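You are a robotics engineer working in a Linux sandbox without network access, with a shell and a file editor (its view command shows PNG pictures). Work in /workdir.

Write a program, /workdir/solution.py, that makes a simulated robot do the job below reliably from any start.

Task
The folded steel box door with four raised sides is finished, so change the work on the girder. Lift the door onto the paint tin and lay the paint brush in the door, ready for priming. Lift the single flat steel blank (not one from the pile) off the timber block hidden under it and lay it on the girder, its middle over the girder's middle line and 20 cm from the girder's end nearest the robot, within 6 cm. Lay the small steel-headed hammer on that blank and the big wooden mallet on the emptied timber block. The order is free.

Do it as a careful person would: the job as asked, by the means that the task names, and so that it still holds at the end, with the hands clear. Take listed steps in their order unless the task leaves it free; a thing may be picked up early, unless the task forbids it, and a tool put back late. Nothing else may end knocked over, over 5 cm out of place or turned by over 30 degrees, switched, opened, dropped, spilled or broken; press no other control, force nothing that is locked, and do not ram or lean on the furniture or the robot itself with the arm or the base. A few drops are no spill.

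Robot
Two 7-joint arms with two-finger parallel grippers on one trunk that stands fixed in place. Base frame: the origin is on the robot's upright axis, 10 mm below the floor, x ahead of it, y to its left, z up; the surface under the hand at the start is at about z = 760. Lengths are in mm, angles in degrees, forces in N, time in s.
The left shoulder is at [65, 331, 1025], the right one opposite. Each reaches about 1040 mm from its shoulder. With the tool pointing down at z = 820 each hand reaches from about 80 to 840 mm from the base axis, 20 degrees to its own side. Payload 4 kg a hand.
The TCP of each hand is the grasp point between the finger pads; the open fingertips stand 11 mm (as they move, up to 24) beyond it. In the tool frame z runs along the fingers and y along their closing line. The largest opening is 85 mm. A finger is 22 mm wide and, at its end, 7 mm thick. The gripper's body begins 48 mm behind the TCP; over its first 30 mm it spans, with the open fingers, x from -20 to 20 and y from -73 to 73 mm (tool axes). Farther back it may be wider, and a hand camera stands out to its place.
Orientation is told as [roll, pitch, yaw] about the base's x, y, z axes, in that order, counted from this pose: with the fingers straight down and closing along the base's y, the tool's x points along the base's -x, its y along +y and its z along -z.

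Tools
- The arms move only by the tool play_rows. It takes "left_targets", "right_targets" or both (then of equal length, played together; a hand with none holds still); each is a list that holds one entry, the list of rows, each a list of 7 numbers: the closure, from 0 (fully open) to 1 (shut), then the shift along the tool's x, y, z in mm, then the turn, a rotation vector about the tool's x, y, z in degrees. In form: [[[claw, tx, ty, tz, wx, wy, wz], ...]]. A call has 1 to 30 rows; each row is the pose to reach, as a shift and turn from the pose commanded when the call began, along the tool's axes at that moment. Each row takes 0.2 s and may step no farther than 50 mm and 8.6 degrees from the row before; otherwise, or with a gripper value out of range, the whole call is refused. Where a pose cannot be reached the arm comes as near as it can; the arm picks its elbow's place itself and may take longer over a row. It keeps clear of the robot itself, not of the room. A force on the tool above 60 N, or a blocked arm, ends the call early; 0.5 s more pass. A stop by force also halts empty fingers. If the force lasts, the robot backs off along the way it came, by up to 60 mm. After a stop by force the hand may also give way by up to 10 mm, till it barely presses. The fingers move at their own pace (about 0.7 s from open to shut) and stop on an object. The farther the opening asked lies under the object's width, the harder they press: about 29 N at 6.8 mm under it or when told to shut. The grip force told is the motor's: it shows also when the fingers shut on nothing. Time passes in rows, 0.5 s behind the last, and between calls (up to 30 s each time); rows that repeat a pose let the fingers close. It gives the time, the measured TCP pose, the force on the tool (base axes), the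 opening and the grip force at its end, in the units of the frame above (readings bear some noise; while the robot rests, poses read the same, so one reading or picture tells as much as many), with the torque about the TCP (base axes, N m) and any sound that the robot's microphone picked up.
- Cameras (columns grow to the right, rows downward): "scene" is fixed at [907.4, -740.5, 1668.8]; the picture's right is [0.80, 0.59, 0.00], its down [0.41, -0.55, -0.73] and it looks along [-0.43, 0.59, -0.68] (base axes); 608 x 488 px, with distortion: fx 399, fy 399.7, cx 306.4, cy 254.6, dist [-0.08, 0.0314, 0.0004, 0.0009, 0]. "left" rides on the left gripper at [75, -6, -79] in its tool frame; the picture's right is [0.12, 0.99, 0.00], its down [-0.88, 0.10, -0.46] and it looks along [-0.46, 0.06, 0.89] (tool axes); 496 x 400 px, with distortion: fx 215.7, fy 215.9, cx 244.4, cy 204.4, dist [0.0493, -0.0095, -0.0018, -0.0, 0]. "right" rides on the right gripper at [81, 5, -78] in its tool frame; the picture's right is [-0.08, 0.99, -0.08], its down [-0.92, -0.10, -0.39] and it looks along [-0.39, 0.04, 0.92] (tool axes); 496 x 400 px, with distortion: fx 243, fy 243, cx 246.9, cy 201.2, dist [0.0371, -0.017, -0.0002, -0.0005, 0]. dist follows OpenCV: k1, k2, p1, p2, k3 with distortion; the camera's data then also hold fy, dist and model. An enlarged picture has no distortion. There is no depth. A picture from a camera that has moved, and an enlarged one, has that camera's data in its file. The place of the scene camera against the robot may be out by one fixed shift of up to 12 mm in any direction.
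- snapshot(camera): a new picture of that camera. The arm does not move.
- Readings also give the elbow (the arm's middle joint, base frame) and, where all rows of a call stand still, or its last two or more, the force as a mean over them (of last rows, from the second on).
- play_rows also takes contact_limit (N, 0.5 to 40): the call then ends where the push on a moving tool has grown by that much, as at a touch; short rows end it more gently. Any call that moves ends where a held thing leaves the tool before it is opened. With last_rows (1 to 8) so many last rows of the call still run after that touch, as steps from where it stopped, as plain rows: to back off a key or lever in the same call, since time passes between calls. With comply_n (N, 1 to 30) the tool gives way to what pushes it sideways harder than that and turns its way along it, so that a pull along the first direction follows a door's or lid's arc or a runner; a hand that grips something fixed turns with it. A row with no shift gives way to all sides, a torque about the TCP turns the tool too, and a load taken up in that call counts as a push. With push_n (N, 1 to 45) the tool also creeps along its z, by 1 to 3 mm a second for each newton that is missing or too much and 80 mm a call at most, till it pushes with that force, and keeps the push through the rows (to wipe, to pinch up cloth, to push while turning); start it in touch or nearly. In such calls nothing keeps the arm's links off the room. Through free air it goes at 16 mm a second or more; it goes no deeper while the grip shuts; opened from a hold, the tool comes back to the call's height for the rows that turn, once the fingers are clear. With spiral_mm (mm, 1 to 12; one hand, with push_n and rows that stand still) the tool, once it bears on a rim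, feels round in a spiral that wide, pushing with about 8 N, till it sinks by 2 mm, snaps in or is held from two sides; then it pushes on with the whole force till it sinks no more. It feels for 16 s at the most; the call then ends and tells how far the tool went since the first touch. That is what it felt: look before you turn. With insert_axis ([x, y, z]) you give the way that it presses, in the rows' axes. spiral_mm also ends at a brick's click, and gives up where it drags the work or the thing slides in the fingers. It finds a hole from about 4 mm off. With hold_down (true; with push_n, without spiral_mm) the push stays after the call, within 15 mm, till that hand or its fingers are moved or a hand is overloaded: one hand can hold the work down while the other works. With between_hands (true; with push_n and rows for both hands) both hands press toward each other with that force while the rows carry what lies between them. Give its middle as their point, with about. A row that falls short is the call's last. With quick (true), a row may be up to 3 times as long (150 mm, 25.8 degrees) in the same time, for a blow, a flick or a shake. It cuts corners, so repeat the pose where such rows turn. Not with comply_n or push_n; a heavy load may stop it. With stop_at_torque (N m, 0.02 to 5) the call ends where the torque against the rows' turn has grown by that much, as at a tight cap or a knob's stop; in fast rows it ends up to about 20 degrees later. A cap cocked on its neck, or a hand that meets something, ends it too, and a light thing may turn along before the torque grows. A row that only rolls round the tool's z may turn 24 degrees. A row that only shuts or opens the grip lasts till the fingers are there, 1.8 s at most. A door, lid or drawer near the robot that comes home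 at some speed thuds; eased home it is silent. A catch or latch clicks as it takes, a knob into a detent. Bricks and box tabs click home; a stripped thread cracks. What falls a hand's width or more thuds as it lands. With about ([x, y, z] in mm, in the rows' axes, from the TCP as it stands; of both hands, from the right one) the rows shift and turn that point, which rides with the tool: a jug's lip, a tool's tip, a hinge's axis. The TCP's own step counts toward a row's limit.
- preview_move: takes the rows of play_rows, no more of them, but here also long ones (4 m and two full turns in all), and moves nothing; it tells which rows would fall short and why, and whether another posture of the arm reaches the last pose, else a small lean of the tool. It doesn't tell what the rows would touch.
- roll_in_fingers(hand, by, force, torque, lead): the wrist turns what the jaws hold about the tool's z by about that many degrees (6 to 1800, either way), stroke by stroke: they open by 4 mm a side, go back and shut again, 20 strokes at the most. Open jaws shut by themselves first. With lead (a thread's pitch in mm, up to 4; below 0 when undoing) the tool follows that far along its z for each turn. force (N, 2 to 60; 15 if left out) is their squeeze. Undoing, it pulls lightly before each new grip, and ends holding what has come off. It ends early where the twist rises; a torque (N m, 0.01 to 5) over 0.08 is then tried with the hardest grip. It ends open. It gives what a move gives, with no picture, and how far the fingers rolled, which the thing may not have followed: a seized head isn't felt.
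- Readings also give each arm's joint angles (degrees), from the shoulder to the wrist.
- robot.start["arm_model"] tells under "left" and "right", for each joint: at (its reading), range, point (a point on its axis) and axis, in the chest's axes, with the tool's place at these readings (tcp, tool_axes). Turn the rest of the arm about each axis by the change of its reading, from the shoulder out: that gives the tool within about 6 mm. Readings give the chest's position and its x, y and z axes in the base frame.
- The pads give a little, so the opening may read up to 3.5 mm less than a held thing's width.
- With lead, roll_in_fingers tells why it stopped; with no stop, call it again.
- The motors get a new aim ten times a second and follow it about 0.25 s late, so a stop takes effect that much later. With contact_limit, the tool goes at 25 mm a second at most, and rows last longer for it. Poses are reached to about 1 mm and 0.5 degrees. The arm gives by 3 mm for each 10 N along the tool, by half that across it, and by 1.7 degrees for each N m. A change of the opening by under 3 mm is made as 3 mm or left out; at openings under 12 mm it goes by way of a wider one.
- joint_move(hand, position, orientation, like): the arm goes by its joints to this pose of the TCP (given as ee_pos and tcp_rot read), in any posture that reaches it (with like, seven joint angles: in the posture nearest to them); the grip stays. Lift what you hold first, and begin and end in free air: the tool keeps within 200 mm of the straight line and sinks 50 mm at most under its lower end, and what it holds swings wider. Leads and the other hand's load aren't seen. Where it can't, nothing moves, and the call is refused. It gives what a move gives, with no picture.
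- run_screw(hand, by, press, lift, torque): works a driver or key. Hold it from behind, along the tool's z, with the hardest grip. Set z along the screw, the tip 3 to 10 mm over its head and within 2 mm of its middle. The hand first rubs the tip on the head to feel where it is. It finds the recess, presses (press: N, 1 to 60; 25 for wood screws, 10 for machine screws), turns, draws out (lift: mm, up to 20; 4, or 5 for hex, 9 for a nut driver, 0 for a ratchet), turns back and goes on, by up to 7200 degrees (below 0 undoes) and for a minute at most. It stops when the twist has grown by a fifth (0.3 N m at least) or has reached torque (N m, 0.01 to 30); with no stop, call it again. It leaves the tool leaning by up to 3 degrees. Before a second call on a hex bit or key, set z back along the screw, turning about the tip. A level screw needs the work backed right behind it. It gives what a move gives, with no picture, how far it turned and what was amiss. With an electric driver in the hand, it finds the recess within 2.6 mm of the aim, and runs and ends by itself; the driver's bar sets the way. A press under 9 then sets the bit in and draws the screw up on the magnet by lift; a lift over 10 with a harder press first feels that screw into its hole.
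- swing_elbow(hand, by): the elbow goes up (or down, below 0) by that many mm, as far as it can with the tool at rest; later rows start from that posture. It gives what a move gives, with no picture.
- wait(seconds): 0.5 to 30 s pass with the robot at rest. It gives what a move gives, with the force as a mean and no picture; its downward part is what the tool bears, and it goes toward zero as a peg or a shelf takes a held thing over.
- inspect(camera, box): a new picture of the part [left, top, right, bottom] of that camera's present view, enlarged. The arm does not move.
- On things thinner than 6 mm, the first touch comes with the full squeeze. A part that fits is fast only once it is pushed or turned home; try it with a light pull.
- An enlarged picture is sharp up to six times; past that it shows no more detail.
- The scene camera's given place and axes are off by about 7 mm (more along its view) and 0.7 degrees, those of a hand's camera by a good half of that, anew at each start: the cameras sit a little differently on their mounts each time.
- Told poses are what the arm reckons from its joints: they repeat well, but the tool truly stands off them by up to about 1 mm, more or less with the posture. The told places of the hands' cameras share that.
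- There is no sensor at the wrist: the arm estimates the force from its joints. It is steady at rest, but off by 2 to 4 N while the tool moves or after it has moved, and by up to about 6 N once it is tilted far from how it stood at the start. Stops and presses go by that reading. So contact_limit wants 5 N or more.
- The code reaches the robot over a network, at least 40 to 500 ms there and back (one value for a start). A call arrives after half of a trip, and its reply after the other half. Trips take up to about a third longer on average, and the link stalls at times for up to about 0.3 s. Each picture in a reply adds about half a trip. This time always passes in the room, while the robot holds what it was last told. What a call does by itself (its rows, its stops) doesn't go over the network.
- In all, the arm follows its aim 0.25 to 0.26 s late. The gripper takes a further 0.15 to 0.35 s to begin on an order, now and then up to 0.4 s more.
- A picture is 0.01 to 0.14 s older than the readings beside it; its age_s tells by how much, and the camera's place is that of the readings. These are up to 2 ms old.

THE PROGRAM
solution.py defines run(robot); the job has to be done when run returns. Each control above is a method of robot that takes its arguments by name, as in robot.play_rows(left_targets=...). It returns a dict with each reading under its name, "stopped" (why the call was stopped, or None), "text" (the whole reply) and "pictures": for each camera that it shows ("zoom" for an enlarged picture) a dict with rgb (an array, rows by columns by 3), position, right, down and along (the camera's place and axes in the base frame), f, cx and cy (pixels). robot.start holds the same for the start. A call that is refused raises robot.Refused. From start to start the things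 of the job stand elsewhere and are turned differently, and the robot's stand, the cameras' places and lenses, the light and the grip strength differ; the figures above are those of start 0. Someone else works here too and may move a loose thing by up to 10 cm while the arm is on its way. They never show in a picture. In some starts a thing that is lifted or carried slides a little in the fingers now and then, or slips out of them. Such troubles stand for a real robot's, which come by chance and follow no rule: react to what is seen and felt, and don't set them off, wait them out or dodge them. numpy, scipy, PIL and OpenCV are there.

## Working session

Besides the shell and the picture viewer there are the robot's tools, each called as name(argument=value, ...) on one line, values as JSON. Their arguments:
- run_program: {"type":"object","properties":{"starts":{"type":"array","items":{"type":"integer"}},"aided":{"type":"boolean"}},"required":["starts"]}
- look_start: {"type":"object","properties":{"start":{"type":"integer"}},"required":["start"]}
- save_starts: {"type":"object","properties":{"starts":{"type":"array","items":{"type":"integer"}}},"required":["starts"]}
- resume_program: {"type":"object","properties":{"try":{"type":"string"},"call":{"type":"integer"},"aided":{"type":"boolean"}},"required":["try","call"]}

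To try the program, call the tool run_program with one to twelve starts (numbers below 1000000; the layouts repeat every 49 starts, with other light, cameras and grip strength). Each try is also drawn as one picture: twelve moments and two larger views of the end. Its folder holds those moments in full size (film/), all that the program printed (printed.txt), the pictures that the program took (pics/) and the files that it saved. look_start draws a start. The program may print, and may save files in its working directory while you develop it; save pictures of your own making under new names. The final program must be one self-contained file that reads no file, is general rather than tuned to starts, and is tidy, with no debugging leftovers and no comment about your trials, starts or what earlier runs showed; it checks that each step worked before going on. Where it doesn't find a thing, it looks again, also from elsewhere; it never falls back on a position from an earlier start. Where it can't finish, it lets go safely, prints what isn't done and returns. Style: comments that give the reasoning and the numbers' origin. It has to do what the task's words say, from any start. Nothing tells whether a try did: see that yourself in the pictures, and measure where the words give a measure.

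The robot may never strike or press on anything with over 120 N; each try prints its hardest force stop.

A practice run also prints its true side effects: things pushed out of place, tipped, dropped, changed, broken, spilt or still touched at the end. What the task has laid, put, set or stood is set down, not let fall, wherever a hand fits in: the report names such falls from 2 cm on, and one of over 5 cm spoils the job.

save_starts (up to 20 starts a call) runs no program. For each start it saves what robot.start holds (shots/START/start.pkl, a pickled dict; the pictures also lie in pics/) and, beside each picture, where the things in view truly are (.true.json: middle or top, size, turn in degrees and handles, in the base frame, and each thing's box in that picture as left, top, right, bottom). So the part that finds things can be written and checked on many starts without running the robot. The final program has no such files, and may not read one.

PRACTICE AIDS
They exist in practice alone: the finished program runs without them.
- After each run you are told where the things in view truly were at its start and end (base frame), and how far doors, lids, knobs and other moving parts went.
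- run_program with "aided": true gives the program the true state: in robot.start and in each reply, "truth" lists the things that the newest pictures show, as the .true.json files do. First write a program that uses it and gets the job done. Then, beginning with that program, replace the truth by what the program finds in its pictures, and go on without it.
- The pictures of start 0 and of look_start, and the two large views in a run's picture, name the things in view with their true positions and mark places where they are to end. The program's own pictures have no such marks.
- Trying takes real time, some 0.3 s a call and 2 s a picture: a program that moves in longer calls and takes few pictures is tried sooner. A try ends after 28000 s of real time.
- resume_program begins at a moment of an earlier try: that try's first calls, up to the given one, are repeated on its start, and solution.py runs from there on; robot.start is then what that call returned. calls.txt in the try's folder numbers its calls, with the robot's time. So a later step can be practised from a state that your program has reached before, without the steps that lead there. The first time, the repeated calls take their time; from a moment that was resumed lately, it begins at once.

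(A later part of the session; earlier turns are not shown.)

```bash
cd /workdir && cat src/p5_job.py
```

```text
# ---------------------------------------------------------------- the job
# support: what it is to end on. after: the step that has to be done before. in_the_way: the tool that it may shut in.
# load: N that each hand still bears when the thing is about to land.
Step = namedtuple("Step", "words support after in_the_way load")
# The order is free. The brush goes in first, while the door still lies firmly on the girder.
STEPS = {"brush": Step("the brush in the door", "door", None, None, 1),
         "door": Step("the door on the tin", "tin", None, "hammer", 5),
         "blank": Step("the blank on the girder", "girder", "door", "mallet", 5),
         "hammer": Step("the hammer on the blank", "blank", "blank", None, 3),
         "mallet": Step("the mallet on the timber block", "block", "blank", None, 3)}
EASY = 18.0                # room that is worth no detour to improve on
HOPELESS = -25.0           # room at which the hand would surely touch, or fall short
ROUNDS = 8                 # of looking and carrying, for each step


class Job:
    def __init__(self, robot):
        self.arms = Arms(robot)
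        self.eyes = Eyes(self.arms)
        self.things = self.eyes.things
        self.false_alarms = set()      # things that seemed moved from close by, but proved not to be
        self.failed = {name: [] for name in STEPS}      # holds with which an arm touched something or fell short
        self.rounds = dict.fromkeys(STEPS, 0)
        self.edge = None

    def work(self):
        self.eyes.look_round()
        # The table's edge runs square to the girder, and each tool has its weight over the table.
        self.edge = min((seen_from(self.things["girder"], weight_of(name, self.things[name]))[0, 3]
                         for name in TOOLS if name not in self.eyes.doubtful), default=0)
        self.do_steps()
        # A later step may have disturbed an earlier one unseen, so each is looked at once more, and mended if need be.
        self.eyes.doubtful.update(STEPS)
        self.do_steps()

    def do_steps(self):
        """Work on the first step that is not seen to be done, until none is left that is worth another round."""
        while due := [name for name, step in STEPS.items()
                      if self.rounds[name] < ROUNDS and not self.done(name) and (not step.after or self.done(step.after))]:
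            self.rounds[due[0]] += 1
            try:
                self.step(due[0])
            except Setback as setback:
                print(f"Cannot get {STEPS[due[0]].words}: {setback}.")
                self.rounds[due[0]] += ROUNDS // 2      # it has been sought everywhere, or no way was found

    def done(self, name):
        """Whether the thing was last seen where the task wants it."""
        support = STEPS[name].support
        if name not in self.things or {name, support} & self.eyes.doubtful:
            return False
        T = self.things[name]
        if name == "blank":       # 15 of the 60 mm allowed are kept for errors of sight
            return distance(T, self.things["girder"] @ shift(BLANK_FROM_END, 0, TRESTLE))[0] < 45
        return bearing(self.things, name, T, support) > 20

    def step(self, name):
        """Look at what is in doubt, and make the next carry unless the thing is seen in its place."""
        self.eyes.settle(STEPS[name].support)
        self.eyes.settle(name)
        if not self.done(name):
            if name == "door" and bearing(self.things, name, self.things[name], "tin") < 0:
                self.eyes.look_at("tin")      # it was last seen a good while ago, and the door will hide it
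            self.attempt(*self.next_carry(name))

    def attempt(self, name, carry, support):
        """One carry, and a look at what came of it."""
        before, moved = dict(self.things), None
        riders = [tool for tool in TOOLS if name in TOPS and bearing(before, tool, before[tool], name) > 0]
        try:
            self.carry(name, carry, support)
        except Setback as setback:
            print(f"While moving the {name}: {setback}.")
            moved = setback.moved
            if setback.hindered:
                self.failed[name].append(carry.holds)
        for tool in riders:
            self.things[tool] = self.things[name] @ seen_from(before[name], before[tool])
        self.eyes.doubtful.update({name, moved or name, *riders})
        for thing in (moved or name, name, *riders):
            self.eyes.settle(thing)
        if name in TOOLS and support and self.eyes.has_moved(support, self.eyes.last_look):
            self.eyes.doubtful.add(support)
        if moved and apart(moved, before[moved], self.things[moved]).max() < 5:
            self.false_alarms.add(moved)

    def plan(self, name, things):
        if name == "door":
            return choose_door_carry(things, self.failed[name])
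        if name == "blank":
            return plan_blank(things, self.failed[name])
        return plan_tool(name, things, *TOOL_GOALS[name](things), self.failed[name])

    def next_carry(self, name):
        """What to carry next for this step, how, and onto what.

        The sheets overhang their supports. A tool that would be hard to take from under one is first put aside."""
        carry, tool = self.plan(name, self.things), STEPS[name].in_the_way
        if tool and tool not in self.eyes.doubtful and self.things[tool][2, 3] < self.eyes.table + 10:
            after = {**self.things, "blank": self.things["girder"] @ shift(BLANK_FROM_END, 0, TRESTLE), name: carry.goal}
            after.pop("brush")
            later = self.plan(tool, after)
            if later.room < EASY:
                aside = plan_tool(tool, self.things, *parking_goals(tool, self.edge, self.things, after), self.failed[tool])
                if min(aside.room, self.plan(tool, {**after, tool: aside.goal}).room) > later.room + 5:
                    return tool, aside, None
        if carry.room < HOPELESS:
            raise Setback(f"no hand can get at the {name} and take it there")
        return name, carry, STEPS[name].support

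    def check_unmoved(self, name, hands, **options):
        if name not in self.false_alarms and self.eyes.has_moved(name, [*map(self.eyes.view, hands)], **options):
            raise Setback(f"the {name} is no longer where it was seen", moved=name)

    def take(self, name, holds, opening):
        """Bring the hands into their grips and shut them. On any trouble they come out the way they went in."""
        arms, table = self.arms, self.eyes.table
        for hand in HANDS:
            if hand not in holds or hand == "right" and len(holds) == 2:
                arms.rest(hand, table)
        for hand, hold in holds.items():
            arms.travel(hand, hold.approach[0], table, hold.posture)
        arms.set_opening(holds, opening)
        try:
            self.check_unmoved(name, holds)
            arms.creep({hand: hold.approach[1:-1] for hand, hold in holds.items()})
            if name != "blank":      # level cameras see the sheet edge on
                self.check_unmoved(name, holds)
            arms.creep({hand: hold.approach[-1:] for hand, hold in holds.items()})
            arms.grasp(holds)
            if len(arms.holding(holds)) < len(holds):
                raise Setback("the fingers did not shut on it")
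        except Setback:
            arms.set_opening(holds, opening)
            passed = min(leg_at(hold.approach, arms.pose(hand)) for hand, hold in holds.items())
            arms.follow({hand: hold.approach[passed::-1] for hand, hold in holds.items()}, 10)
            raise

    def carry(self, name, carry, support):
        """Take the thing, carry it and set it down. If that fails on the way, it is put back where it lay."""
        arms, holds, way = self.arms, carry.holds, carry.way
        opening = TOOLS[name].opening if name in TOOLS else SHEET_OPENING
        self.take(name, holds, opening)
        grips = {hand: seen_from(way[0], arms.pose(hand)) for hand in holds}
        try:
            self.take_across(name, carry, grips, support)
            self.set_down(name, *way[-2:], grips)
        except Setback:
            self.take_back(name, carry, grips, opening)
            raise
        self.things[name] = lying(*carry.goal[:2, 3], (carry.goal @ shift(MALLET_HEAD))[2, 3], yaw_of(carry.goal))
        if distance(way[-1], carry.goal)[0] > 1:      # the right hand draws the door the rest of the way
            self.let_go({"left": [way[-1] @ T for T in holds["left"].retreat]}, opening)
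            arms.bear([way[-1], carry.goal], {"right": grips["right"]}, 5)
            holds = {"right": holds["right"]}
        if name == "mallet":
            self.steady(holds, opening)
        self.let_go({hand: [carry.goal @ T for T in hold.retreat] for hand, hold in holds.items()}, opening)

    def steady(self, holds, opening):
        """The mallet's head is longer than the block is wide. Once let go, it may rock on the block's edges and so walk
        along them. The fingers stay round the handle, and calm it until it lies still."""
        for _ in range(6):
            self.arms.set_opening(holds, opening)
            if self.eyes.all_still(*holds):
                return
            self.arms.grasp(holds)

    def let_go(self, ways, opening):
        self.arms.set_opening(ways, opening)
        self.arms.follow({hand: way[:1] for hand, way in ways.items()}, 6)
        if any(len(way) > 1 for way in ways.values()):
            self.arms.follow({hand: way[1:] for hand, way in ways.items()}, 20)

    def take_across(self, name, carry, grips, support):
        """Lift slowly, go across and come down to just over the goal, minding the grip and the support."""
        def go(poses, step):
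            stopped = self.arms.bear(poses, grips, step)
            if len(self.arms.holding(carry.holds)) < len(grips):
                raise Setback("it slipped out of the fingers")
            self.arms.expect({hand: poses[-1] @ grip for hand, grip in grips.items()}, stopped)

        way = carry.way
        first, last = np.flatnonzero(way[:, 2, 3] > way[:, 2, 3].max() - 1)[[0, -1]]
        go(way[:first + 1], 10)
        if name == "door":        # later it hides the tin
            self.check_unmoved(support, ["right"], tolerance=10, held={name: way[first]})
        go(way[first:last + 1], 25)
        if name in TOOLS and support:
            self.check_unmoved(support, grips, tolerance=12, held={name: way[last]})
        go(way[last:-1], 10)

    def set_down(self, name, over, goal, grips):
        """Lower the thing until it is felt to bear, which has to be at about the expected height."""
        hand, grip = next(iter(grips.items()))
        under = shift(z=-10 if name == "blank" else -18) @ goal
        for _ in range(2):
            # At 1.7 mm a row the arm's lag adds 2 mm, or 7 N, to the push.
            touched = self.arms.bear([over, goal, under], grips, 1.7, contact_limit=7 + STEPS[name].load)
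            height = (self.arms.pose(hand) - goal @ grip)[2, 3]
            if height < 18:       # it may have slid that far in the fingers
                # The blank gives too softly for a touch to be felt, but the girder cannot have gone.
                if touched or name == "blank":
                    return
                raise Setback("nothing was felt under it")
            self.arms.bear([shift(z=height) @ goal, over], grips, 5)
        raise Setback(f"it met something {height:.0f} mm over its place", hindered=True)

    def take_back(self, name, carry, grips, opening):
        """Go back along the way and let go where the thing lay. A hand that has lost its tool only opens and rises."""
        arms, way, holding = self.arms, carry.way, self.arms.holding(carry.holds)
        hand = (holding or list(grips))[0]
        here = arms.pose(hand) @ np.linalg.inv(grips[hand])
        if not holding and here[2, 3] > way[0, 2, 3] + 15 and name != "blank":
            arms.set_opening(grips, opening)
            self.things[name] = lying(*here[:2, 3], way[0, 2, 3], yaw_of(here))
            return
        arms.bear([here, *way[leg_at(way, here):0:-1], shift(z=10) @ way[0]], grips, 15)
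        arms.bear([shift(z=10) @ way[0], way[0]], grips, 1.7, contact_limit=7 + STEPS[name].load)
        self.let_go({hand: hold.approach[-2::-1] for hand, hold in carry.holds.items()}, opening)

    def finish(self):
        """Take the hands clear, and say what is not done."""
        for hand in HANDS:
            try:
                self.arms.rest(hand, self.eyes.table)
            except Setback as setback:
                print(f"The {hand} hand is not back at rest: {setback}.")
        undone = [step.words for name, step in STEPS.items() if not self.done(name)]
        print("Not done: " + "; ".join(undone) + "." if undone else "All five things are seen in their places.")


def run(robot):
    job = Job(robot)
    try:
        job.work()
    except Setback as setback:
        print(f"Cannot go on: {setback}.")
    job.finish()
```

```bash
cd /workdir && cat src/p3d_eyes.py src/p4_arms.py
```

```text
# ---------------------------------------------------------------- keeping track of the things
# The fit from which a sighting is believed: between that of the thing itself and that of its best look-alike,
# such as an outline slid along its own long edges.
SURE = {"door": 0.6, "blank": 0.65, "girder": 0.42, "block": 0.55, "tin": 0.38,
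        "brush": 0.6, "hammer": 0.57, "mallet": 0.6, "laid mallet": 0.48}
# Each thing's top: its outline, and its height in the thing's frame.
TOPS = {"door": (rectangle(DOOR), 1), "blank": (blank_outline(), 1), "block": (rectangle(BLOCK), TRESTLE),
        "girder": (rectangle((800, GIRDER_WIDTH / 2)) + (800, 0), TRESTLE),
        "tin": (spin(Z, np.arange(0, 360, 15))[:, :2, 0] * TIN_RADIUS, TIN_HEIGHT)}
NEARBY = 380.0             # half a sheet, and more than the 100 mm by which someone may move a thing


def weight_of(name, T):
    """The frame under the thing's centre of mass."""
    return T @ shift(TOOLS[name].mass_at) if name in TOOLS else T


def bearing(things, name, T, support):
    """How far inside the support's top the weight of a thing at T bears; below 0 if it does not lie on it."""
    outline, height = TOPS[support]
    place = seen_from(things[support], weight_of(name, T))[:3, 3]
    return inside(outline, place[:2]) if abs(place[2] - height) < 8 else -np.inf


def apart(name, A, B):
    """How far two poses of a thing differ: along it, across it, and in turn as the way of a point 150 mm out."""
    change, period = seen_from(A, B), LOOKS[name][1]
    return np.abs([*change[:2, 3], 150 * np.radians(wrapped(yaw_of(change) * 360 / period) * period / 360)])


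class Eyes:
    """Knows where each thing was last seen or is expected, and which of these places are in doubt."""

    def __init__(self, arms):
        self.arms, self.table, self.mounts = arms, NOMINAL_TABLE, None
        self.things, self.doubtful = {}, set()
        self.last_look = []        # the views in which a thing was last sought

    def view(self, hand, reply=None):
        reply = reply or self.arms.robot.snapshot(camera=hand)
        view = View(reply["pictures"][hand], hand, self.arms.pose(hand), self.arms.width(hand))
        if self.mounts:
            view.camera = view.told @ self.mounts[hand]
        return view

    def view_from(self, hand, pose):
        self.arms.rest(OTHER[hand], self.table)
        self.arms.travel(hand, pose, self.table)
        return self.view(hand)

    def survey(self, askew=0):
        return [self.view_from(hand, looking((x, y, self.table + height), span, yaw + askew, lean, roll))
                for hand, views in SURVEY.items() for (x, y, height), span, yaw, lean, roll in views]

    def look_round(self):
        """Calibrate the cameras, and find the table and all things for the first time."""
        views = [self.view(hand, self.arms.robot.start) for hand in HANDS] + self.survey()
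        self.table, self.mounts = calibrate(views)
        # Higher things first, since they hide lower ones, and the hammer after its look-alike, the mallet.
        for name in ("door", "blank", "tin", "brush", "mallet", "hammer"):
            height = TRESTLE if name in ("door", "blank") else 0
            self.accept(name, *self.search(name, views, WORK_AREA, height)[0])
            # Girder and block are hidden yet. Until they are seen, these guesses serve to keep clear of them.
            if name == "door":
                self.things["girder"] = self.things[name] @ shift(-DOOR[0], 0, -TRESTLE)
            if name == "blank":
                self.things["block"] = self.things[name] @ shift(z=-TRESTLE)
        self.doubtful |= {"girder", "block"}

    def accept(self, name, margin, pose):
        if LOOKS[name][1] == 180 and abs(yaw_of(pose)) > 90:      # x away from the robot
            pose = pose @ spin(Z, 180)
        self.things[name] = pose
        (self.doubtful.discard if margin > 0 else self.doubtful.add)(name)

    def setting(self, name, views, level, held=None):
        """How a thing looks at this level, and the views with the masks of where nothing hides it."""
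        look = "laid mallet" if name == "mallet" and level > self.table + 100 else name
        solids = obstacles({**self.things, **(held or {})}, name)
        return look, views, [view.unhidden(solids, level + LOOKS[look][0]) for view in views]

    def search(self, name, views, area, height):
        """Poses of the thing at this height over the table, each with its margin over SURE; the best first."""
        setting = self.setting(name, views, self.table + height)
        found = [fitted(*setting, T) for T in likely_poses(*setting, area, self.table + height, 8)]
        return [(s.fit - SURE[setting[0]], s.pose) for s in sorted(found, key=lambda s: -s.fit)]

    def search_all_tops(self, name, views, area):
        """The best pose of the thing on the table or on anything else that can bear it."""
        things = self.things
        supports = {"door": ("tin", "girder"), "blank": ("girder", "block")}.get(name, TOPS if name in TOOLS else ())
        # On the table a blank is one from the pile.
        found = [] if name == "blank" else self.search(name, views, area, 0)
        for height in {TRESTLE if things[s][2, 3] + TOPS[s][1] > self.table + 168 else TIN_HEIGHT for s in supports}:
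            found += [(margin, T) for margin, T in self.search(name, views, area, height)
                      if max(bearing(things, name, T, s) for s in supports) > -25]
        if name == "girder":      # it is not moved, and runs where it ran
            found = [(margin, T) for margin, T in found if apart(name, things[name], T)[1:].max() < 60]
        return max(found, key=lambda pair: pair[0], default=(-1, things[name]))

    def where_expected(self, name, views, held=None):
        """The sighting of the thing close by its known pose, and that sighting's margin over SURE."""
        T = self.things[name]
        setting = self.setting(name, views, T[2, 3], held)
        sighting = fitted(*setting, T)
        return sighting, sighting.fit - SURE[setting[0]]

    def look_at(self, name):
        """Look at the thing's place from two sides, and from up to two more until it is clearly seen there or nearby."""
        target = (self.things[name] @ shift(z=LOOKS[name][0]))[:3, 3]
        views = self.last_look = []
        while len(views) < 4:
            views.append(self.view_from(*fresh_view(target, self.table, obstacles(self.things, name),
                                                    [view.camera[:3, 3] for view in views], self.arms.pose)))
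            if len(views) > 1:
                sighting, margin = self.where_expected(name, views)
                best = margin, sighting.pose
                if margin < 0.1 and not (name == "girder" and margin > 0):
                    nearby = self.search_all_tops(name, views, (target[:2] - NEARBY, target[:2] + NEARBY))
                    best = max(best, nearby, key=lambda pair: pair[0])
                if best[0] > 0:
                    self.accept(name, *best)
                    return True
        return False

    def settle(self, name):
        """Find the thing anew if its place is in doubt: first round that place, then everywhere."""
        if name in self.doubtful and not self.look_at(name):
            last_seen = self.things[name]
            self.accept(name, *self.search_all_tops(name, self.survey(askew=8), WORK_AREA))
            if name in self.doubtful and not self.look_at(name):
                self.things[name] = last_seen
                raise Setback(f"the {name} was not found")

    def has_moved(self, name, views, tolerance=7.0, held=None):
        """Whether these views show that the thing is no longer at its known pose.

        `held` gives the present pose of what the hands hold, since that hides part of the view."""
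        T = self.things[name]
        sighting, margin = self.where_expected(name, views, held)
        if sighting.share < 0.3:
            return False
        if (apart(name, T, sighting.pose) * [0.6, 1, 0.6]).max() > tolerance:
            return True
        if name not in TOOLS:
            return sighting.in_sight < 0.8 * SURE[name]
        # From close by, a tool fits its rough outline poorly, and a handle pushed along itself still lies on its old
        # edges. So a tool has to fit better than by chance, and nowhere else better than here.
        better, other = self.search(name, views, (T[:2, 3] - NEARBY, T[:2, 3] + NEARBY), T[2, 3] - self.table)[0]
        return sighting.in_sight < CHANCE + 0.1 or better > margin + 0.05 and apart(name, T, other).max() > 15

    def all_still(self, hand):
        """Whether nothing moves before this hand's camera for two seconds."""
        before = self.view(hand)
        self.arms.call("wait", seconds=2)
        a, b = (blurred(np.exp(view.image[..., 0]), 2).ravel() for view in (before, self.view(hand)))
        # The exposure differs between pictures. With that taken out, grain leaves 4 % and a moving edge 30 %.
        change = b - np.polynomial.Polynomial.fit(a, b, 2)(a)
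        return np.percentile(np.abs(change), 99.5) < 0.12 * b.mean()


# ---------------------------------------------------------------- moving
ABOVE_ALL = 295.0          # over the table; the highest thing is the mallet on the block, at 261
TRAVEL_HEIGHT = 380.0      # of the TCP; a level hand reaches 73 mm lower
SQUEEZE = 12.0             # the fingers press fully from 6.8 mm under a thing's width, and widths vary along a handle
TOUCH = 9.0                # N; the force reading wanders by up to 4 N while the tool moves


def eased(poses, step, reach):
    """Shares of each leg of a way, about `step` mm a row at most, starting and ending gently.

    A turn counts as the way of a point `reach` mm from the axis. Gives (leg, share) for each row."""
    lengths = [max(mm, reach * np.radians(degrees), 1e-3) for mm, degrees in poses]
    ends = np.r_[0, np.cumsum(lengths)]
    rows = int(np.ceil(ends[-1] / step))
    speed = np.minimum(1, np.minimum(np.arange(1, rows + 3), np.arange(rows + 2, 0, -1)) / 3)
    gone = ends[-1] * np.cumsum(speed) / speed.sum()
    legs = np.minimum(np.searchsorted(ends, gone) - 1, len(lengths) - 1)
    return [(leg, (at - ends[leg]) / lengths[leg]) for leg, at in zip(legs, gone)]


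def leg_at(way, T):
    """The number of the way's leg on which this pose lies."""
    return int(np.argmin([distance(a, T)[0] + distance(T, b)[0] - distance(a, b)[0] for a, b in zip(way, way[1:])]))


class Arms:
    """Moves the hands along absolute poses, on top of the robot's relative rows."""

    def __init__(self, robot):
        self.robot = robot
        self.readings = robot.start
        self.closure = {hand: 1 - min(self.width(hand) / 85, 1) for hand in HANDS}

    def pose(self, hand):
        T = shift(*self.readings[f"{hand}_ee_pos"])
        T[:3, :3] = Rotation.from_euler("xyz", self.readings[f"{hand}_tcp_rot"], degrees=True).as_matrix()
        return T @ DOWN

    def width(self, hand):
        return self.readings[f"{hand}_grip_width"]

    def call(self, control, **arguments):
        try:
            self.readings = getattr(self.robot, control)(**arguments)
        except self.robot.Refused as refusal:
            raise Setback(f"{control} was refused: {refusal}", hindered=True) from None
        return self.readings["stopped"]

    def play(self, rows, **options):
        """Play one pose a row for each hand; gives why it stopped early, or None.

        Rows count from the commanded pose, which a stop or a load moves off. Counting them from the measured
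        pose brings the hand back to where it is wanted."""
        count = len(next(iter(rows.values())))
        for first in range(0, count, 30):
            targets = {}
            for hand, poses in rows.items():
                steps = seen_from(self.pose(hand), np.array(poses[first:first + 30]))
                turns = Rotation.from_matrix(steps[:, :3, :3]).as_rotvec(degrees=True)
                targets[f"{hand}_targets"] = [np.c_[np.full(len(steps), self.closure[hand]), steps[:, :3, 3], turns].tolist()]
            stopped = self.call("play_rows", **targets, **options)
            if stopped:
                return stopped
        return None

    def follow(self, ways, step=40, **options):
        """Move the hands together through their poses; gives why they stopped early, or None."""
        ways = {hand: [self.pose(hand), *way] for hand, way in ways.items()}
        legs = np.max([[distance(a, b) for a, b in zip(way, way[1:])] for way in ways.values()], 0)
        rows = eased(legs, step, 320)       # 40 mm are then 7.2 degrees, of the 8.6 that a row may turn
        return self.play({hand: [between(way[leg], way[leg + 1], share) for leg, share in rows]
                          for hand, way in ways.items()}, **options)

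    def move(self, ways, step=40, **options):
        """Like follow, but it has to get there."""
        stopped = self.follow(ways, step, **options)
        self.expect({hand: way[-1] for hand, way in ways.items()}, stopped)

    def creep(self, ways):
        """Move close by things: slowly, and ending at the first touch."""
        self.move(ways, 15, contact_limit=TOUCH)

    def expect(self, poses, stopped):
        if stopped:
            raise Setback(f"the move was stopped: {stopped}", hindered=True)
        for hand, pose in poses.items():
            if distance(self.pose(hand), pose)[0] > 5:      # a nearly straight arm arrives late
                self.call("wait", seconds=1)
            mm, degrees = distance(self.pose(hand), pose)
            if mm > 10 or degrees > 5:
                raise Setback(f"the {hand} hand fell short by {mm:.0f} mm and {degrees:.0f} degrees", hindered=True)

    def bear(self, way, grips, step, **options):
        """Take a held thing through its poses, so that the hands keep their places on it."""
        rows = eased([distance(a, b) for a, b in zip(way, way[1:])], step, 320)
        poses = [between(way[leg], way[leg + 1], share) for leg, share in rows]
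        return self.play({hand: [T @ grip for T in poses] for hand, grip in grips.items()}, **options)

    def set_opening(self, hands, opening):
        for hand in hands:
            self.closure[hand] = 1 - opening / 85
        self.play({hand: [self.pose(hand)] * 2 for hand in hands})

    def grasp(self, holds):
        """Shut the fingers just far enough for their full force. Shut on nothing, their tips would reach into the table."""
        self.set_opening(holds, max(min(hold.width for hold in holds.values()) - SQUEEZE, 0))

    def holding(self, holds):
        """The hands whose fingers press on something of about the expected width."""
        return [hand for hand, hold in holds.items() if self.readings[f"{hand}_finger_force"] > 5
                and max(hold.width - SQUEEZE, 0) + 0.5 <= self.width(hand) <= hold.width + SQUEEZE]

    def chain(self, hand, joints):
        """The tool's poses, and the elbow's places, for rows of joint angles."""
        model = self.robot.start["arm_model"][hand]
        T = shift(*self.robot.start["chest position"])
        for i, (at, point, axis) in enumerate(zip(model["at"], np.array(model["point"]), np.array(model["axis"]))):
            T = T @ shift(*point) @ spin(axis / np.linalg.norm(axis), joints[:, i] - at) @ shift(*-point)
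            if i == 3:
                elbow = carried(T, [point])[:, 0]
        tool = shift(*model["tcp"])
        tool[:3, :3] = Rotation.from_matrix(np.transpose(model["tool_axes"])).as_matrix()
        return T @ tool, elbow

    def joint_way(self, hand, goal, floor):
        """Closely spaced joint angles up to the goal, such that hand and elbow stay over the floor and off the mast.

        Where the straight way would dip, the arm first rears up: upper arm upright, forearm rising."""
        now, best = np.array(self.readings[f"{hand}_joint angles"]), None
        for rearing in (0, 0.35, 0.7, 1):
            stations = np.array([now, now + (goal - now) * 0.1, goal - (goal - now) * 0.1, goal])
            stations[1:3, [1, 3]] += rearing * (np.array([10, 65]) - stations[1:3, [1, 3]])
            way = np.concatenate([np.linspace(a, b, int(np.abs(b - a).max() / 3) + 2) for a, b in zip(stations, stations[1:])])
            poses, elbow = self.chain(hand, way)
            below = [Solid(shift(), (2000, 2000), 0, 0, floor)]
            gap = min(balls_clearance(poses, hand_balls(85), below + OWN_BODY[:1]).min(), elbow[:, 2].min() - 70 - floor)
            if best is None or gap > best[0] + 1:
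                best = gap, way, poses
            if gap >= 0:
                break
        return best[1:]

    def hop(self, hand, way, poses):
        """One joint_move along the first part of a way; gives how many of its steps that took the arm."""
        # Hops do not end with the wrist straight, where a pose says nothing about its joints.
        ends = [i for i in range(1, len(way)) if abs(way[i, 5]) > 15 or i == len(way) - 1]
        ends = list(itertools.takewhile(lambda i: one_hop(way[:i + 1], poses[:i + 1]), ends)) or [1]
        while True:
            pose = poses[ends[-1]]
            orientation = Rotation.from_matrix((pose @ DOWN)[:3, :3]).as_euler("xyz", degrees=True)
            try:
                stopped = self.call("joint_move", hand=hand, position=pose[:3, 3].tolist(),
                                    orientation=orientation.tolist(), like=way[ends[-1]].tolist())
            except Setback:
                ends = ends[:len(ends) // 2]
                if not ends:
                    raise
            else:
                self.expect({hand: pose}, stopped)
                return ends[-1]

    def travel(self, hand, pose, table, posture=None):
        """Go over all things to a pose in free air, ending with the wrist turned as in the given posture.

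        A long joint_move may take any way round, with the elbow low. So it is given short hops along a checked way."""
        start, end = (aloft(hand, T, table + TRAVEL_HEIGHT) for T in (self.pose(hand), pose))
        if distance(start, self.pose(hand))[0] > 25:
            self.move({hand: [start]})
        if posture is None:
            posture = arm_posture(hand, end, 0)[0]
        postures = np.concatenate([both_wrists(arm_posture(hand, end, swivel)[0]) for swivel in (0, -30, 30)])
        goal = postures[np.abs(postures - posture).sum(-1).argmin()]
        way, poses = self.joint_way(hand, np.clip(goal, -JOINT_RANGES + 3, JOINT_RANGES - 3), table + ABOVE_ALL)
        poses[-1], at = end, 0
        while at < len(way) - 1:
            at += self.hop(hand, way[at:], poses[at:])
        if distance(end, pose)[0] > 1:
            self.move({hand: [pose]})

    def rest(self, hand, table):
        """Out of the other arm's way, high on its own side."""
        pose = shift(330, 520 * SIDE[hand], table + 400) @ pointing(0, 0)
        if distance(self.pose(hand), pose)[0] > 20:
            self.travel(hand, pose, table)


def one_hop(way, poses):
    """Whether joint_move will take this way as it is. It allows 200 mm off the straight line and 50 mm of sinking, and
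    while no joint turns by a right angle, it cannot mistake the posture for that with the wrist bent the other way."""
    places = poses[:, :3, 3]
    off = np.linalg.norm(places - np.linspace(places[0], places[-1], len(places)), axis=-1)
    sinking = min(places[0, 2], places[-1, 2]) - places[:, 2].min()
    return off.max() < 110 and sinking < 20 and np.abs(way[-1] - way[0]).max() < 80


def aloft(hand, T, height):
    """The pose raised to this height, and moved toward or from the shoulder as far as keeps it well in reach."""
    T = shift(z=max(height - T[2, 3], 0)) @ T
    wrist = T[:3, 3] - WRIST_TO_TCP * T[:3, 2] - SHOULDER[hand]
    out = np.hypot(*wrist[:2])
    nearest, farthest = (np.sqrt(max(span ** 2 - wrist[2] ** 2, 0)) for span in (FOLDED + 30, STRETCHED - 25))
    return shift(*(wrist[:2] / out * (np.clip(out, nearest, farthest) - out))) @ T
```

```bash
cd /workdir && cat src/p3a_views.py src/p3b_pictures.py src/p3c_match.py
```

```text
# ---------------------------------------------------------------- where to look from
NOMINAL_TABLE = 750.0      # the task gives about 760, and the robot's stand differs by 10 mm either way
# The hand cameras sit 78 mm beside the fingers and 79 behind the TCP. The fingers fill the lower third of the
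# picture; the middle of the rest lies 12 degrees from the tool's z, toward the fingers.
CAMERA = np.array([78.0, 0.0, -79.0])
SIGHT = np.array([-np.sin(np.radians(12)), 0, np.cos(np.radians(12))])


def looking(target, span, yaw, lean, roll):
    """The tool pose whose camera has the target `span` mm away, amid the free part of its picture."""
    back = -np.asarray(span, float)[..., None] * SIGHT - CAMERA
    return shift(*target) @ pointing(yaw, lean, roll) @ shift(*np.moveaxis(back, -1, 0))


# Views that together cover all that the arms can reach, as (target with its height over the table, span, yaw,
# lean, roll). Each hand sees the bare table from several sides, which calibrates its camera.
SURVEY = {
    "right": [((420, -60, 0), 520, 40, 20, -90), ((720, 0, 200), 440, 28, 38, 0), ((720, -430, 100), 500, -10, 35, 0),
              ((560, -300, 0), 540, 0, 25, 90), ((420, -400, 0), 520, -10, 12, 0)],
    "left": [((420, 100, 0), 520, -35, 20, -90), ((720, 130, 200), 450, -18, 38, 0), ((620, 470, 177), 470, 12, 35, 0),
             ((480, 380, 0), 580, 0, 28, 90), ((400, 380, 0), 540, 10, 12, 0)],
}


def fresh_view(target, table, solids, earlier, pose_of):
    """The hand and pose that see the target best, from another side than the earlier cameras did."""
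    span, yaw, lean = combinations((380, 450, 520), np.arange(-120, 121, 20.0), (-10, 0, 12, 24, 36, 48))
    poses = looking(target, span, yaw, lean, 0)
    poses, span = (values[poses[:, 2, 3] >= table + TRAVEL_HEIGHT] for values in (poses, span))
    rays = (carried(poses, [CAMERA])[:, 0] - target) / span[:, None]
    hidden = clearance(target + rays[:, None] * np.arange(70, 350, 15.0)[:, None], 10, solids) < 0
    cost = 100 * hidden + 0.03 * span + 0.3 * np.degrees(np.arccos(np.minimum(rays[:, 2], 1)))
    for position in earlier:
        apart = np.degrees(np.arccos(np.clip(rays @ (position - target) / np.linalg.norm(position - target), -1, 1)))
        cost += 2 * np.maximum(28 - apart, 0)
    choices = []
    for hand in HANDS:
        way = np.linalg.norm(poses[:, :3, 3] - pose_of(hand)[:3, 3], axis=-1)
        turn = np.linalg.norm(poses[:, :3, :3] - pose_of(hand)[:3, :3], axis=(1, 2))
        total = cost + unease(arm_room(hand, poses[:, None], (0,))[0]) + 0.02 * way + 3 * turn
        choices.append((total.min(), hand, poses[total.argmin()]))
    return min(choices, key=lambda choice: choice[0])[1:]


# ---------------------------------------------------------------- pictures
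FAINT = 0.035              # change a pixel that the table's grain and the cameras' noise seldom pass


def blurred(image, sigma):
    return cv2.GaussianBlur(image, (0, 0), sigma)


def nudge(six):
    """A small change of pose: a shift in mm and a rotation vector in degrees."""
    T = shift(*six[:3])
    T[:3, :3] = Rotation.from_rotvec(six[3:], degrees=True).as_matrix()
    return T


def edge_field(image):
    """Three vectors for each pixel: its edge at twice the angle, so that light-to-dark and dark-to-light count alike
    (bright steel mirrors both); the way in which the colour grows cooler; and the way in which it grows lighter.

    All are set against the contrast round about, so that any clean edge gives about 1."""
    smooth = blurred(image, 0.7)
    gx, gy = (cv2.Scharr(smooth, -1, *order, scale=1 / 32) for order in ((1, 0), (0, 1)))
    about = 2 * blurred(gx * gx + gy * gy, 3) + FAINT ** 2
    doubled = np.dstack([(gx * gx - gy * gy).sum(-1), 2 * (gx * gy).sum(-1)]) / about.sum(-1, keepdims=True)
    lighter, warmer = (np.dstack([gx[..., i], gy[..., i]]) / np.sqrt(about[..., i, None]) for i in (0, 1))
    return np.dstack([doubled, -warmer, lighter])


def corners_of(solid, above):
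    """Points whose convex hull is the part of the solid above this height."""
    turn = np.radians(np.arange(15, 360, 30))
    ring = np.c_[np.cos(turn), np.sin(turn)]
    ring = np.sign(ring) * solid.half + ring * (solid.radius + 3)
    low = max(solid.low, above - solid.frame[2, 3])
    return carried(solid.frame, [(x, y, z) for x, y in ring for z in (low, solid.high)])


class View:
    """A hand camera's picture without its distortion, as brightness and warmth of colour.

    These are logarithms, so that their steps at an edge depend neither on the light nor on a colour cast."""

    def __init__(self, picture, hand, tool, opening):
        self.hand = hand
        self.told = shift(*picture["position"])
        self.told[:3, :3] = Rotation.from_matrix(np.transpose([picture[k] for k in ("right", "down", "along")])).as_matrix()
        self.camera = self.told
        self.K = np.array([[picture["f"], 0, picture["cx"]], [0, picture.get("fy", picture["f"]), picture["cy"]], [0, 0, 1]])
        rgb = np.asarray(picture["rgb"], np.float32)
        maps = cv2.initUndistortRectifyMap(self.K, np.array(picture.get("dist", np.zeros(5))), None, self.K,
                                           rgb.shape[1::-1], cv2.CV_32FC1)
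        # 20 grey levels are added so that the grain of dark parts is not blown up.
        r, g, b = np.moveaxis(cv2.remap(np.log(rgb + 20), *maps, cv2.INTER_CUBIC, borderMode=cv2.BORDER_REPLICATE), -1, 0)
        self.image = np.dstack([(r + g + b) / 3, 2.5 * (r - g) + 0.5 * (g - b)])
        self.edges = edge_field(self.image)
        self.free = cv2.remap(np.ones(rgb.shape[:2], np.uint8), *maps, cv2.INTER_NEAREST)
        self.free = cv2.erode(self.free, np.ones((5, 5), np.uint8), borderValue=0)
        half, tip = opening / 2, finger_tip(opening) + 4
        finger = [(x, half + y, tip + z) for x in (-14, 14) for y, z in ((-4, 0), (11, 0), (-4, -48), (24, -48))]
        link = [(x, y, z) for x in (-22, 22) for y, z in ((half, tip - 40), (half + 34, tip - 50), (-5, -55), (78, -80))]
        for part, side in itertools.product((finger, link), (1, -1)):
            self.cover(self.free, carried(tool, np.array(part) * [1, side, 1]))

    def pixels(self, points):
        """Where points (..., 3) appear. Those behind the camera end up far outside the picture."""
        local = (points - self.camera[:3, 3]) @ self.camera[:3, :3]
        return local[..., :2] / np.maximum(local[..., 2:], 0.5) * np.diag(self.K)[:2] + self.K[:2, 2]

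    def cover(self, mask, points):
        """Strike the convex hull of these points off the mask."""
        if ((points - self.camera[:3, 3]) @ self.camera[:3, 2]).max() > 0:
            cv2.fillConvexPoly(mask, cv2.convexHull(np.clip(self.pixels(points), -3e4, 3e4).round().astype(np.int32)), 0)

    def unhidden(self, solids, height):
        """The mask of where neither the fingers nor these solids hide what lies at this height."""
        mask = self.free.copy()
        for solid in solids:
            if solid.frame[2, 3] + solid.high > height + 10:
                self.cover(mask, corners_of(solid, height))
        return mask

    def from_above(self, chart, mask):
        """Picture and mask laid out on a chart."""
        to_camera = seen_from(self.camera, shift(*chart.corner))[:3, [0, 1, 3]] * [chart.step, chart.step, 1]
        image, mask = (cv2.warpPerspective(source, self.K @ to_camera, chart.size, flags=how | cv2.WARP_INVERSE_MAP)
                       for source, how in ((self.image, cv2.INTER_LINEAR), (mask, cv2.INTER_NEAREST)))
        rows, columns = np.indices(mask.shape, sparse=True)
        return image, mask * (to_camera[2, 0] * columns + to_camera[2, 1] * rows + to_camera[2, 2] > 0)


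# A level grid of cells `step` mm wide; its columns run along x and its rows along y.
Chart = namedtuple("Chart", "corner step size")
WORK_AREA = ((120, -850), (1100, 900))     # what the arms can reach, and half a sheet more


def chart_of(area, height, step):
    low, high = np.array(area, float)
    return Chart(np.r_[low, height], step, tuple(int(n) for n in (high - low) / step))


def table_matches(views, table, reach):
    """Patches of the table's grain that two views share, up to `reach` cells from where they are expected.

    Gives the two views' numbers (n, 2) and the rays to the patch in their cameras' frames (n, 2, 3)."""
    chart, half = chart_of(WORK_AREA, table, 2.0), 13
    grains, usable = [], []
    for view in views:
        image, mask = view.from_above(chart, view.free)
        grain = blurred(image[..., 0], 1) - blurred(image[..., 0], 4)
        grains.append(np.tanh(grain / 0.03))        # so that one strong edge does not outvote the grain
        usable.append(cv2.erode(mask, np.ones((2 * (half + reach) + 1,) * 2, np.uint8), borderValue=0)[::20, ::20])
    pairs, rays = [], []
    for a, b in itertools.combinations(range(len(views)), 2):
        for row, column in 20 * np.argwhere(usable[a] & usable[b]):
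            patch, around = (grains[i][row - r:row + r + 1, column - r:column + r + 1] for i, r in ((a, half), (b, half + reach)))
            likeness = cv2.matchTemplate(around, patch, cv2.TM_CCOEFF_NORMED)
            v, u = np.unravel_index(likeness.argmax(), likeness.shape)
            if likeness[v, u] < 0.65 or min(u, v) == 0 or max(u, v) == 2 * reach or (likeness > likeness[v, u] - 0.15).sum() > 20:
                continue
            # The top of a parabola through the peak and its neighbours, along each axis.
            peak = [at + (p[2] - p[0]) / (4 * p[1] - 2 * p[0] - 2 * p[2] + 1e-9) - reach
                    for at, p in ((u, likeness[v, u - 1:u + 2]), (v, likeness[v - 1:v + 2, u]))]
            places = chart.corner + chart.step * np.array([(column, row, 0), (column + peak[0], row + peak[1], 0)])
            pairs.append((a, b))
            rays.append([(place - views[i].camera[:3, 3]) @ views[i].camera[:3, :3] for i, place in zip((a, b), places)])
    return np.array(pairs), np.array(rays)


def calibrate(views):
    """The table's height, and how each hand's camera sits off its told pose, such that all views agree on the table.

    The task gives 4 mm and 0.4 degrees for the mounts, and up to 1 mm for each told pose."""
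    spread = np.array([[3] * 3 + [0.3] * 3] * 2 + [[0.4] * 3 + [0.03] * 3] * len(views))

    def unpacked(x):
        errors = [nudge(six) for six in x[1:].reshape(-1, 6) * spread]
        mounts = dict(zip(HANDS, errors))
        cameras = [view.told @ mounts[view.hand] @ error for view, error in zip(views, errors[2:])]
        return NOMINAL_TABLE + 15 * x[0], mounts, np.array(cameras)

    def gaps(x):
        table, _, cameras = unpacked(x)
        origins, sights = cameras[pairs, :3, 3], np.einsum("npij,npj->npi", cameras[pairs, :3, :3], rays)
        places = origins[..., :2] + sights[..., :2] * (table - origins[..., 2:]) / sights[..., 2:]
        return places[:, 0] - places[:, 1]

    x = np.zeros(1 + spread.size)
    for reach, tolerances in ((14, (12, 6, 3, 2, 1)), (4, (1, 0.7, 0.7))):
        pairs, rays = table_matches(views, unpacked(x)[0], reach)
        if len(pairs) < 60:
            raise Setback("too little of the table was seen to find its height")
        slopes = np.transpose([(gaps(x + 0.01 * unit) - gaps(x)).ravel() / 0.01 for unit in np.eye(len(x))])
        for tolerance in np.repeat(tolerances, 2):
            # Patches on the things, not on the table, stay apart and so lose their weight.
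            gap = gaps(x)
            weight = np.repeat(tolerance ** 2 / (tolerance ** 2 + (gap ** 2).sum(-1)) ** 2, 2)
            x -= np.linalg.solve(slopes.T * weight @ slopes + np.eye(len(x)), slopes.T * weight @ gap.ravel() + x)
        table, mounts, cameras = unpacked(x)
        for view, camera in zip(views, cameras):
            view.camera = camera
    return table, mounts


# ---------------------------------------------------------------- finding things by their outlines
# Points along a thing's edges, in its own frame. With a radius, the point lies on the axis of something round and
# the edge is its silhouette. An edge shows where one of its two faces is turned to the camera. Outlines run
# anticlockwise; `shade` weighs edge_field's three vectors. Each part has to be seen for itself.
Edges = namedtuple("Edges", "point tangent radius faces shade part")
ANY, WOOD, DARK = (1, 0, 0), (0.35, 0.65, 0), (0.6, 0, 0.4)


def edges_along(corners, spacing, radius=0, faces=(Z, Z), shade=ANY, part=0):
    corners = np.array(corners, float)
    gone = np.r_[0, np.cumsum(np.linalg.norm(np.diff(corners, axis=0), axis=-1))]
    count = max(round(gone[-1] / spacing), 1)
    at = (np.arange(count) + 0.5) * gone[-1] / count
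    behind, point, ahead = (np.transpose([np.interp(at + d, gone, values) for values in corners.T]) for d in (-1, 0, 1))
    return Edges(point, (ahead - behind) / 2, np.interp(at, gone, radius + 0 * gone), np.tile(faces, (count, 1, 1)),
                 np.tile(shade, (count, 1)), np.full(count, part))


def ring_edges(frame, radius, spacing, **options):
    """The rim of a cylinder's end, which faces along the frame's z."""
    count = round(2 * np.pi * radius / spacing)
    return [edges_along(carried(T, [(radius, -2, 0), (radius, 2, 0)]), spacing, faces=(T[:3, 0], T[:3, 2]), **options)
            for T in frame @ spin(Z, np.arange(count) * 360 / count)]


def box_edges(half, height, spacing):
    """The top's outline and the foot's. Long sides and ends are parts, since each fixes one direction."""
    corners, edges = rectangle(half), []
    for i, out in enumerate((Y, -X, -Y, X)):
        side = corners[[i, (i + 1) % 4]]
        edges += [edges_along(np.c_[side, [height] * 2], spacing, part=i % 2),
                  edges_along(np.c_[side, [0, 0]], 3 * spacing, faces=(out, out), part=i % 2)]
    return edges


def rod_edges(axis, radius, spacing, **options):
    return [edges_along(np.array(axis)[::way], spacing, np.broadcast_to(radius, len(axis))[::way], **options) for way in (1, -1)]


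def edges_of(name):
    if name == "door":
        edges = box_edges(DOOR, RIM, 12)
    elif name == "block":
        edges = box_edges(BLOCK, TRESTLE, 8)
    elif name == "blank":
        outline = np.c_[blank_outline(), np.ones(20)]
        edges = [edges_along([a, b], 12, part=int(a[1] != b[1])) for a, b in zip(outline, np.roll(outline, -1, 0))]
    elif name == "girder":
        y = GIRDER_WIDTH / 2
        edges = [edges_along([(0, s * y, TRESTLE), (400, s * y, TRESTLE)], 12) for s in (1, -1)]
        edges += [edges_along([(0, y, TRESTLE), (0, -y, TRESTLE)], 4, part=1),
                  edges_along([(0, y, 0), (0, -y, 0)], 8, faces=(-X, -X), part=1)]
    elif name == "tin":       # the lid's rim, its inner ring, the foot and the sides
        edges = ring_edges(shift(z=TIN_HEIGHT), TIN_RADIUS, 8) + ring_edges(shift(z=TIN_HEIGHT - 2), 52, 16)
        edges += ring_edges(spin(X, 180), TIN_RADIUS, 16) + rod_edges([0 * Z, TIN_HEIGHT * Z], TIN_RADIUS, 16)
    elif name == "brush":     # the handle, its end at the ferrule, the bristles and the ferrule's sides
        handle = np.roll(tool_outline(name)[::-1], 10, 0)[2:-2]
        edges = [edges_along(handle, 6, shade=WOOD), edges_along([(15, -24, 16), (15, 24, 16)], 6, shade=WOOD),
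                 edges_along([(53, -25, 12), (109, -25, 10), (109, 25, 10), (53, 25, 12), (53, -25, 12)], 6, shade=DARK, part=1)]
        edges += [edges_along([(15, y, 10), (53, y, 10)], 6, part=1) for y in (25, -25)]
    else:
        x, radius, z = np.array(TOOLS[name.split()[-1]].half_widths, float)[:6 if name == "hammer" else 5].T
        edges = rod_edges(np.c_[x, 0 * x, z], radius, 9, shade=WOOD)
        if name == "hammer":  # its head is faint on a dark table, so the handle's two ends count as a third part
            edges += [edges_along([(x[0], 9, z[0]), (x[0], -9, z[0])], 2, shade=WOOD, part=2)]
            edges += [edges_along([(115, -6, 18), (115, 6, 18)], 2, faces=(Z - X, Z - X), shade=WOOD, part=2)]
            edges += rod_edges([(85, 0, 12), (110, 0, 13)], (9, 8.5), 5, shade=WOOD, part=2)
            for s in (1, -1):
                edges += rod_edges([(125.5, s * y, 13) for y in (11, 19, 28, 39)], (11, 7.5, 10.5, 10.5), 4, shade=DARK, part=1)
                edges += [edges_along([(125.5 + s * x, s * 42.5, 13) for x in (6, -6)], 3, shade=DARK, part=1)]
        else:
            edges += rod_edges([(MALLET_HEAD, y, 42) for y in (-62, 0, 62)], (41.5, 39.5, 41.5), 8, shade=WOOD, part=1)
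            for end in (90, -90):
                edges += ring_edges(shift(MALLET_HEAD, 0, 42) @ spin(X, end) @ shift(z=72), 35, 12, part=1)
    edges = Edges(*map(np.concatenate, zip(*edges)))
    if name == "laid mallet":       # wood on wood, with the handle dipping
        edges = edges._replace(point=carried(MALLET_DIP, edges.point), shade=0 * edges.shade + ANY)
    return edges


# For each thing: the height of its main outline, and after what turn it looks the same again.
LOOKS = {"door": (RIM, 180), "blank": (1, 180), "girder": (TRESTLE, 360), "block": (TRESTLE, 180), "tin": (TIN_HEIGHT, 1),
         "brush": (10, 360), "hammer": (12, 360), "mallet": (36, 360), "laid mallet": (30, 360)}
EDGES = {name: edges_of(name) for name in LOOKS}


def unit(vectors):
    return vectors / (np.linalg.norm(vectors, axis=-1, keepdims=True) + 1e-9)


def expected_field(outward, shade):
    """What edge_field gives at edges with these outward directions, scaled such that their product is 1."""
    x, y = outward.T
    return np.c_[x * x - y * y, 2 * x * y, x, y, x, y] * np.repeat(shade, 2, -1)


def likely_poses(name, views, masks, area, support, count):
    """The poses on this support at which the thing's outline best fits the views, all laid out at its height."""
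    (height, period), edges = LOOKS[name], EDGES[name]
    chart = chart_of(area, support + height, 4.0)
    field, seen = 0, 0.5
    for view, mask in zip(views, masks):
        image, mask = view.from_above(chart, mask)
        mask = cv2.erode(mask, np.ones((3, 3), np.uint8))[..., None]
        field, seen = field + edge_field(image)[..., :4] * mask, seen + mask
    outward = unit(np.cross(edges.tangent, Z))
    flat = (np.abs(edges.point[:, 2] - height) < 25)
    points, outward = (edges.point + edges.radius[:, None] * outward)[flat] / chart.step, outward[flat]
    reach = int(np.linalg.norm(points[:, :2], axis=-1).max()) + 2
    field = np.pad(blurred((field / seen).astype(np.float32), 1.2), ((reach, reach), (reach, reach), (0, 0)))
    yaws = np.linspace(0, period, int(np.radians(period) * reach / 3.5) + 1, endpoint=False)     # 3.5 cells at the far end
    fits = []
    for turn in spin(Z, yaws):
        stencil = np.zeros((2 * reach + 1, 2 * reach + 1, 4), np.float32)
        column, row = (carried(turn, points)[:, :2].round().astype(int) + reach).T
        np.add.at(stencil, (row, column), expected_field(carried(turn, outward)[:, :2], edges.shade[flat])[:, :4])
        fits.append(cv2.matchTemplate(field, stencil, cv2.TM_CCORR))
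    fits, poses = np.array(fits), []
    for _ in range(count):
        k, row, column = np.unravel_index(fits.argmax(), fits.shape)
        poses.append(lying(*(chart.corner[:2] + chart.step * np.array([column, row])), support, yaws[k]))
        alike = np.abs(wrapped((yaws - yaws[k]) * 360 / period)) < 25
        fits[alike, max(row - 5, 0):row + 6, max(column - 5, 0):column + 6] = -np.inf
    return poses


def edges_in(view, mask, edges, T):
    """Where the edges lie in this view, their outward directions there, and whether they show."""
    point, tangent = carried(T, edges.point), edges.tangent @ T[:3, :3].T
    to_camera = unit(view.camera[:3, 3] - point)
    aside = np.cross(tangent, to_camera)
    point = point + edges.radius[:, None] * unit(aside)
    at = view.pixels(point)
    along = unit(view.pixels(point + tangent) - at)
    shows = (edges.faces @ T[:3, :3].T * to_camera[:, None]).sum(-1).max(-1) > 0.15
    shows &= (np.linalg.norm(aside, axis=-1) > 0.3) & (sampled(mask, at[None])[0] > 0)
    return at, np.c_[-along[:, 1], along[:, 0]], shows


def sampled(image, at):
    return cv2.remap(image, np.clip(at, -9, 9999).astype(np.float32), None, cv2.INTER_LINEAR)


# fit: how well the edges match, up to 1. share: how much of the outline is in sight. in_sight: how well that matches.
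Sighting = namedtuple("Sighting", "fit share in_sight pose")
CHANCE = 0.25              # the fit of an outline laid anywhere on the table


def judged(name, views, masks, T):
    edges, total, count = EDGES[name], 0, 0
    for view, mask in zip(views, masks):
        at, outward, shows = edges_in(view, mask, edges, T)
        # The outlines are known to 1.5 mm, so the best within that is taken.
        slack = np.linspace(-1, 1, 5) * (0.4 + 1.5 * view.K[0, 0] / np.linalg.norm(view.camera[:3, 3] - T[:3, 3]))
        across = sampled(view.edges, at[:, None] + slack[:, None] * outward[:, None])
        match = (across * expected_field(outward, edges.shade)[:, None]).sum(-1).max(-1)
        total, count = total + np.clip((match - 0.3) / 0.5, 0, 1) * shows, count + shows
    # Hidden edges count as matching by chance, with less weight than those in sight.
    match, weight = np.where(count, total / np.maximum(count, 1), CHANCE), np.where(count, 1, 0.4)
    parts = np.bincount(edges.part, match * weight) / np.bincount(edges.part, weight)
    return Sighting(parts.prod() ** (1 / len(parts)), np.mean(count > 0), match @ (count > 0) / max((count > 0).sum(), 1), T)


def fitted(name, views, masks, T):
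    """Slide and turn the thing until its edges lie on those of the pictures, seeking them ever closer by."""
    edges = EDGES[name]
    for scope in (7, 5, 4, 3, 2, 2):      # mm
        normal, pull = np.diag([0.2, 0.2, 2.0]), np.zeros(3)
        for view, mask in zip(views, masks):
            at, outward, shows = edges_in(view, mask, edges, T)
            if not shows.any():
                continue
            scale = view.K[0, 0] / np.maximum((carried(T, edges.point) - view.camera[:3, 3]) @ view.camera[:3, 2], 50)
            offsets = np.linspace(-2.5, 2.5, 31) * scope
            across = sampled(view.edges, at[:, None] + (scale[:, None] * offsets)[..., None] * outward[:, None])
            match = np.maximum((across * expected_field(outward, edges.shade)[:, None]).sum(-1), 0)
            match = match ** 2 * np.exp(-0.5 * (offsets / scope) ** 2)
            weight = shows * match.max(-1) / (match.max(-1) + 0.1)
            slopes = np.array([((edges_in(view, mask, edges, T @ step)[0] - at) * outward).sum(-1) / scale
                               for step in (shift(x=1), shift(y=1), spin(Z, 1))])
            normal += slopes * weight @ slopes.T
            pull += slopes * weight @ (match @ offsets / (match.sum(-1) + 1e-9))
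        x, y, yaw = np.linalg.solve(normal, pull)
        T = T @ lying(x, y, 0, yaw)
    return judged(name, views, masks, T)
```

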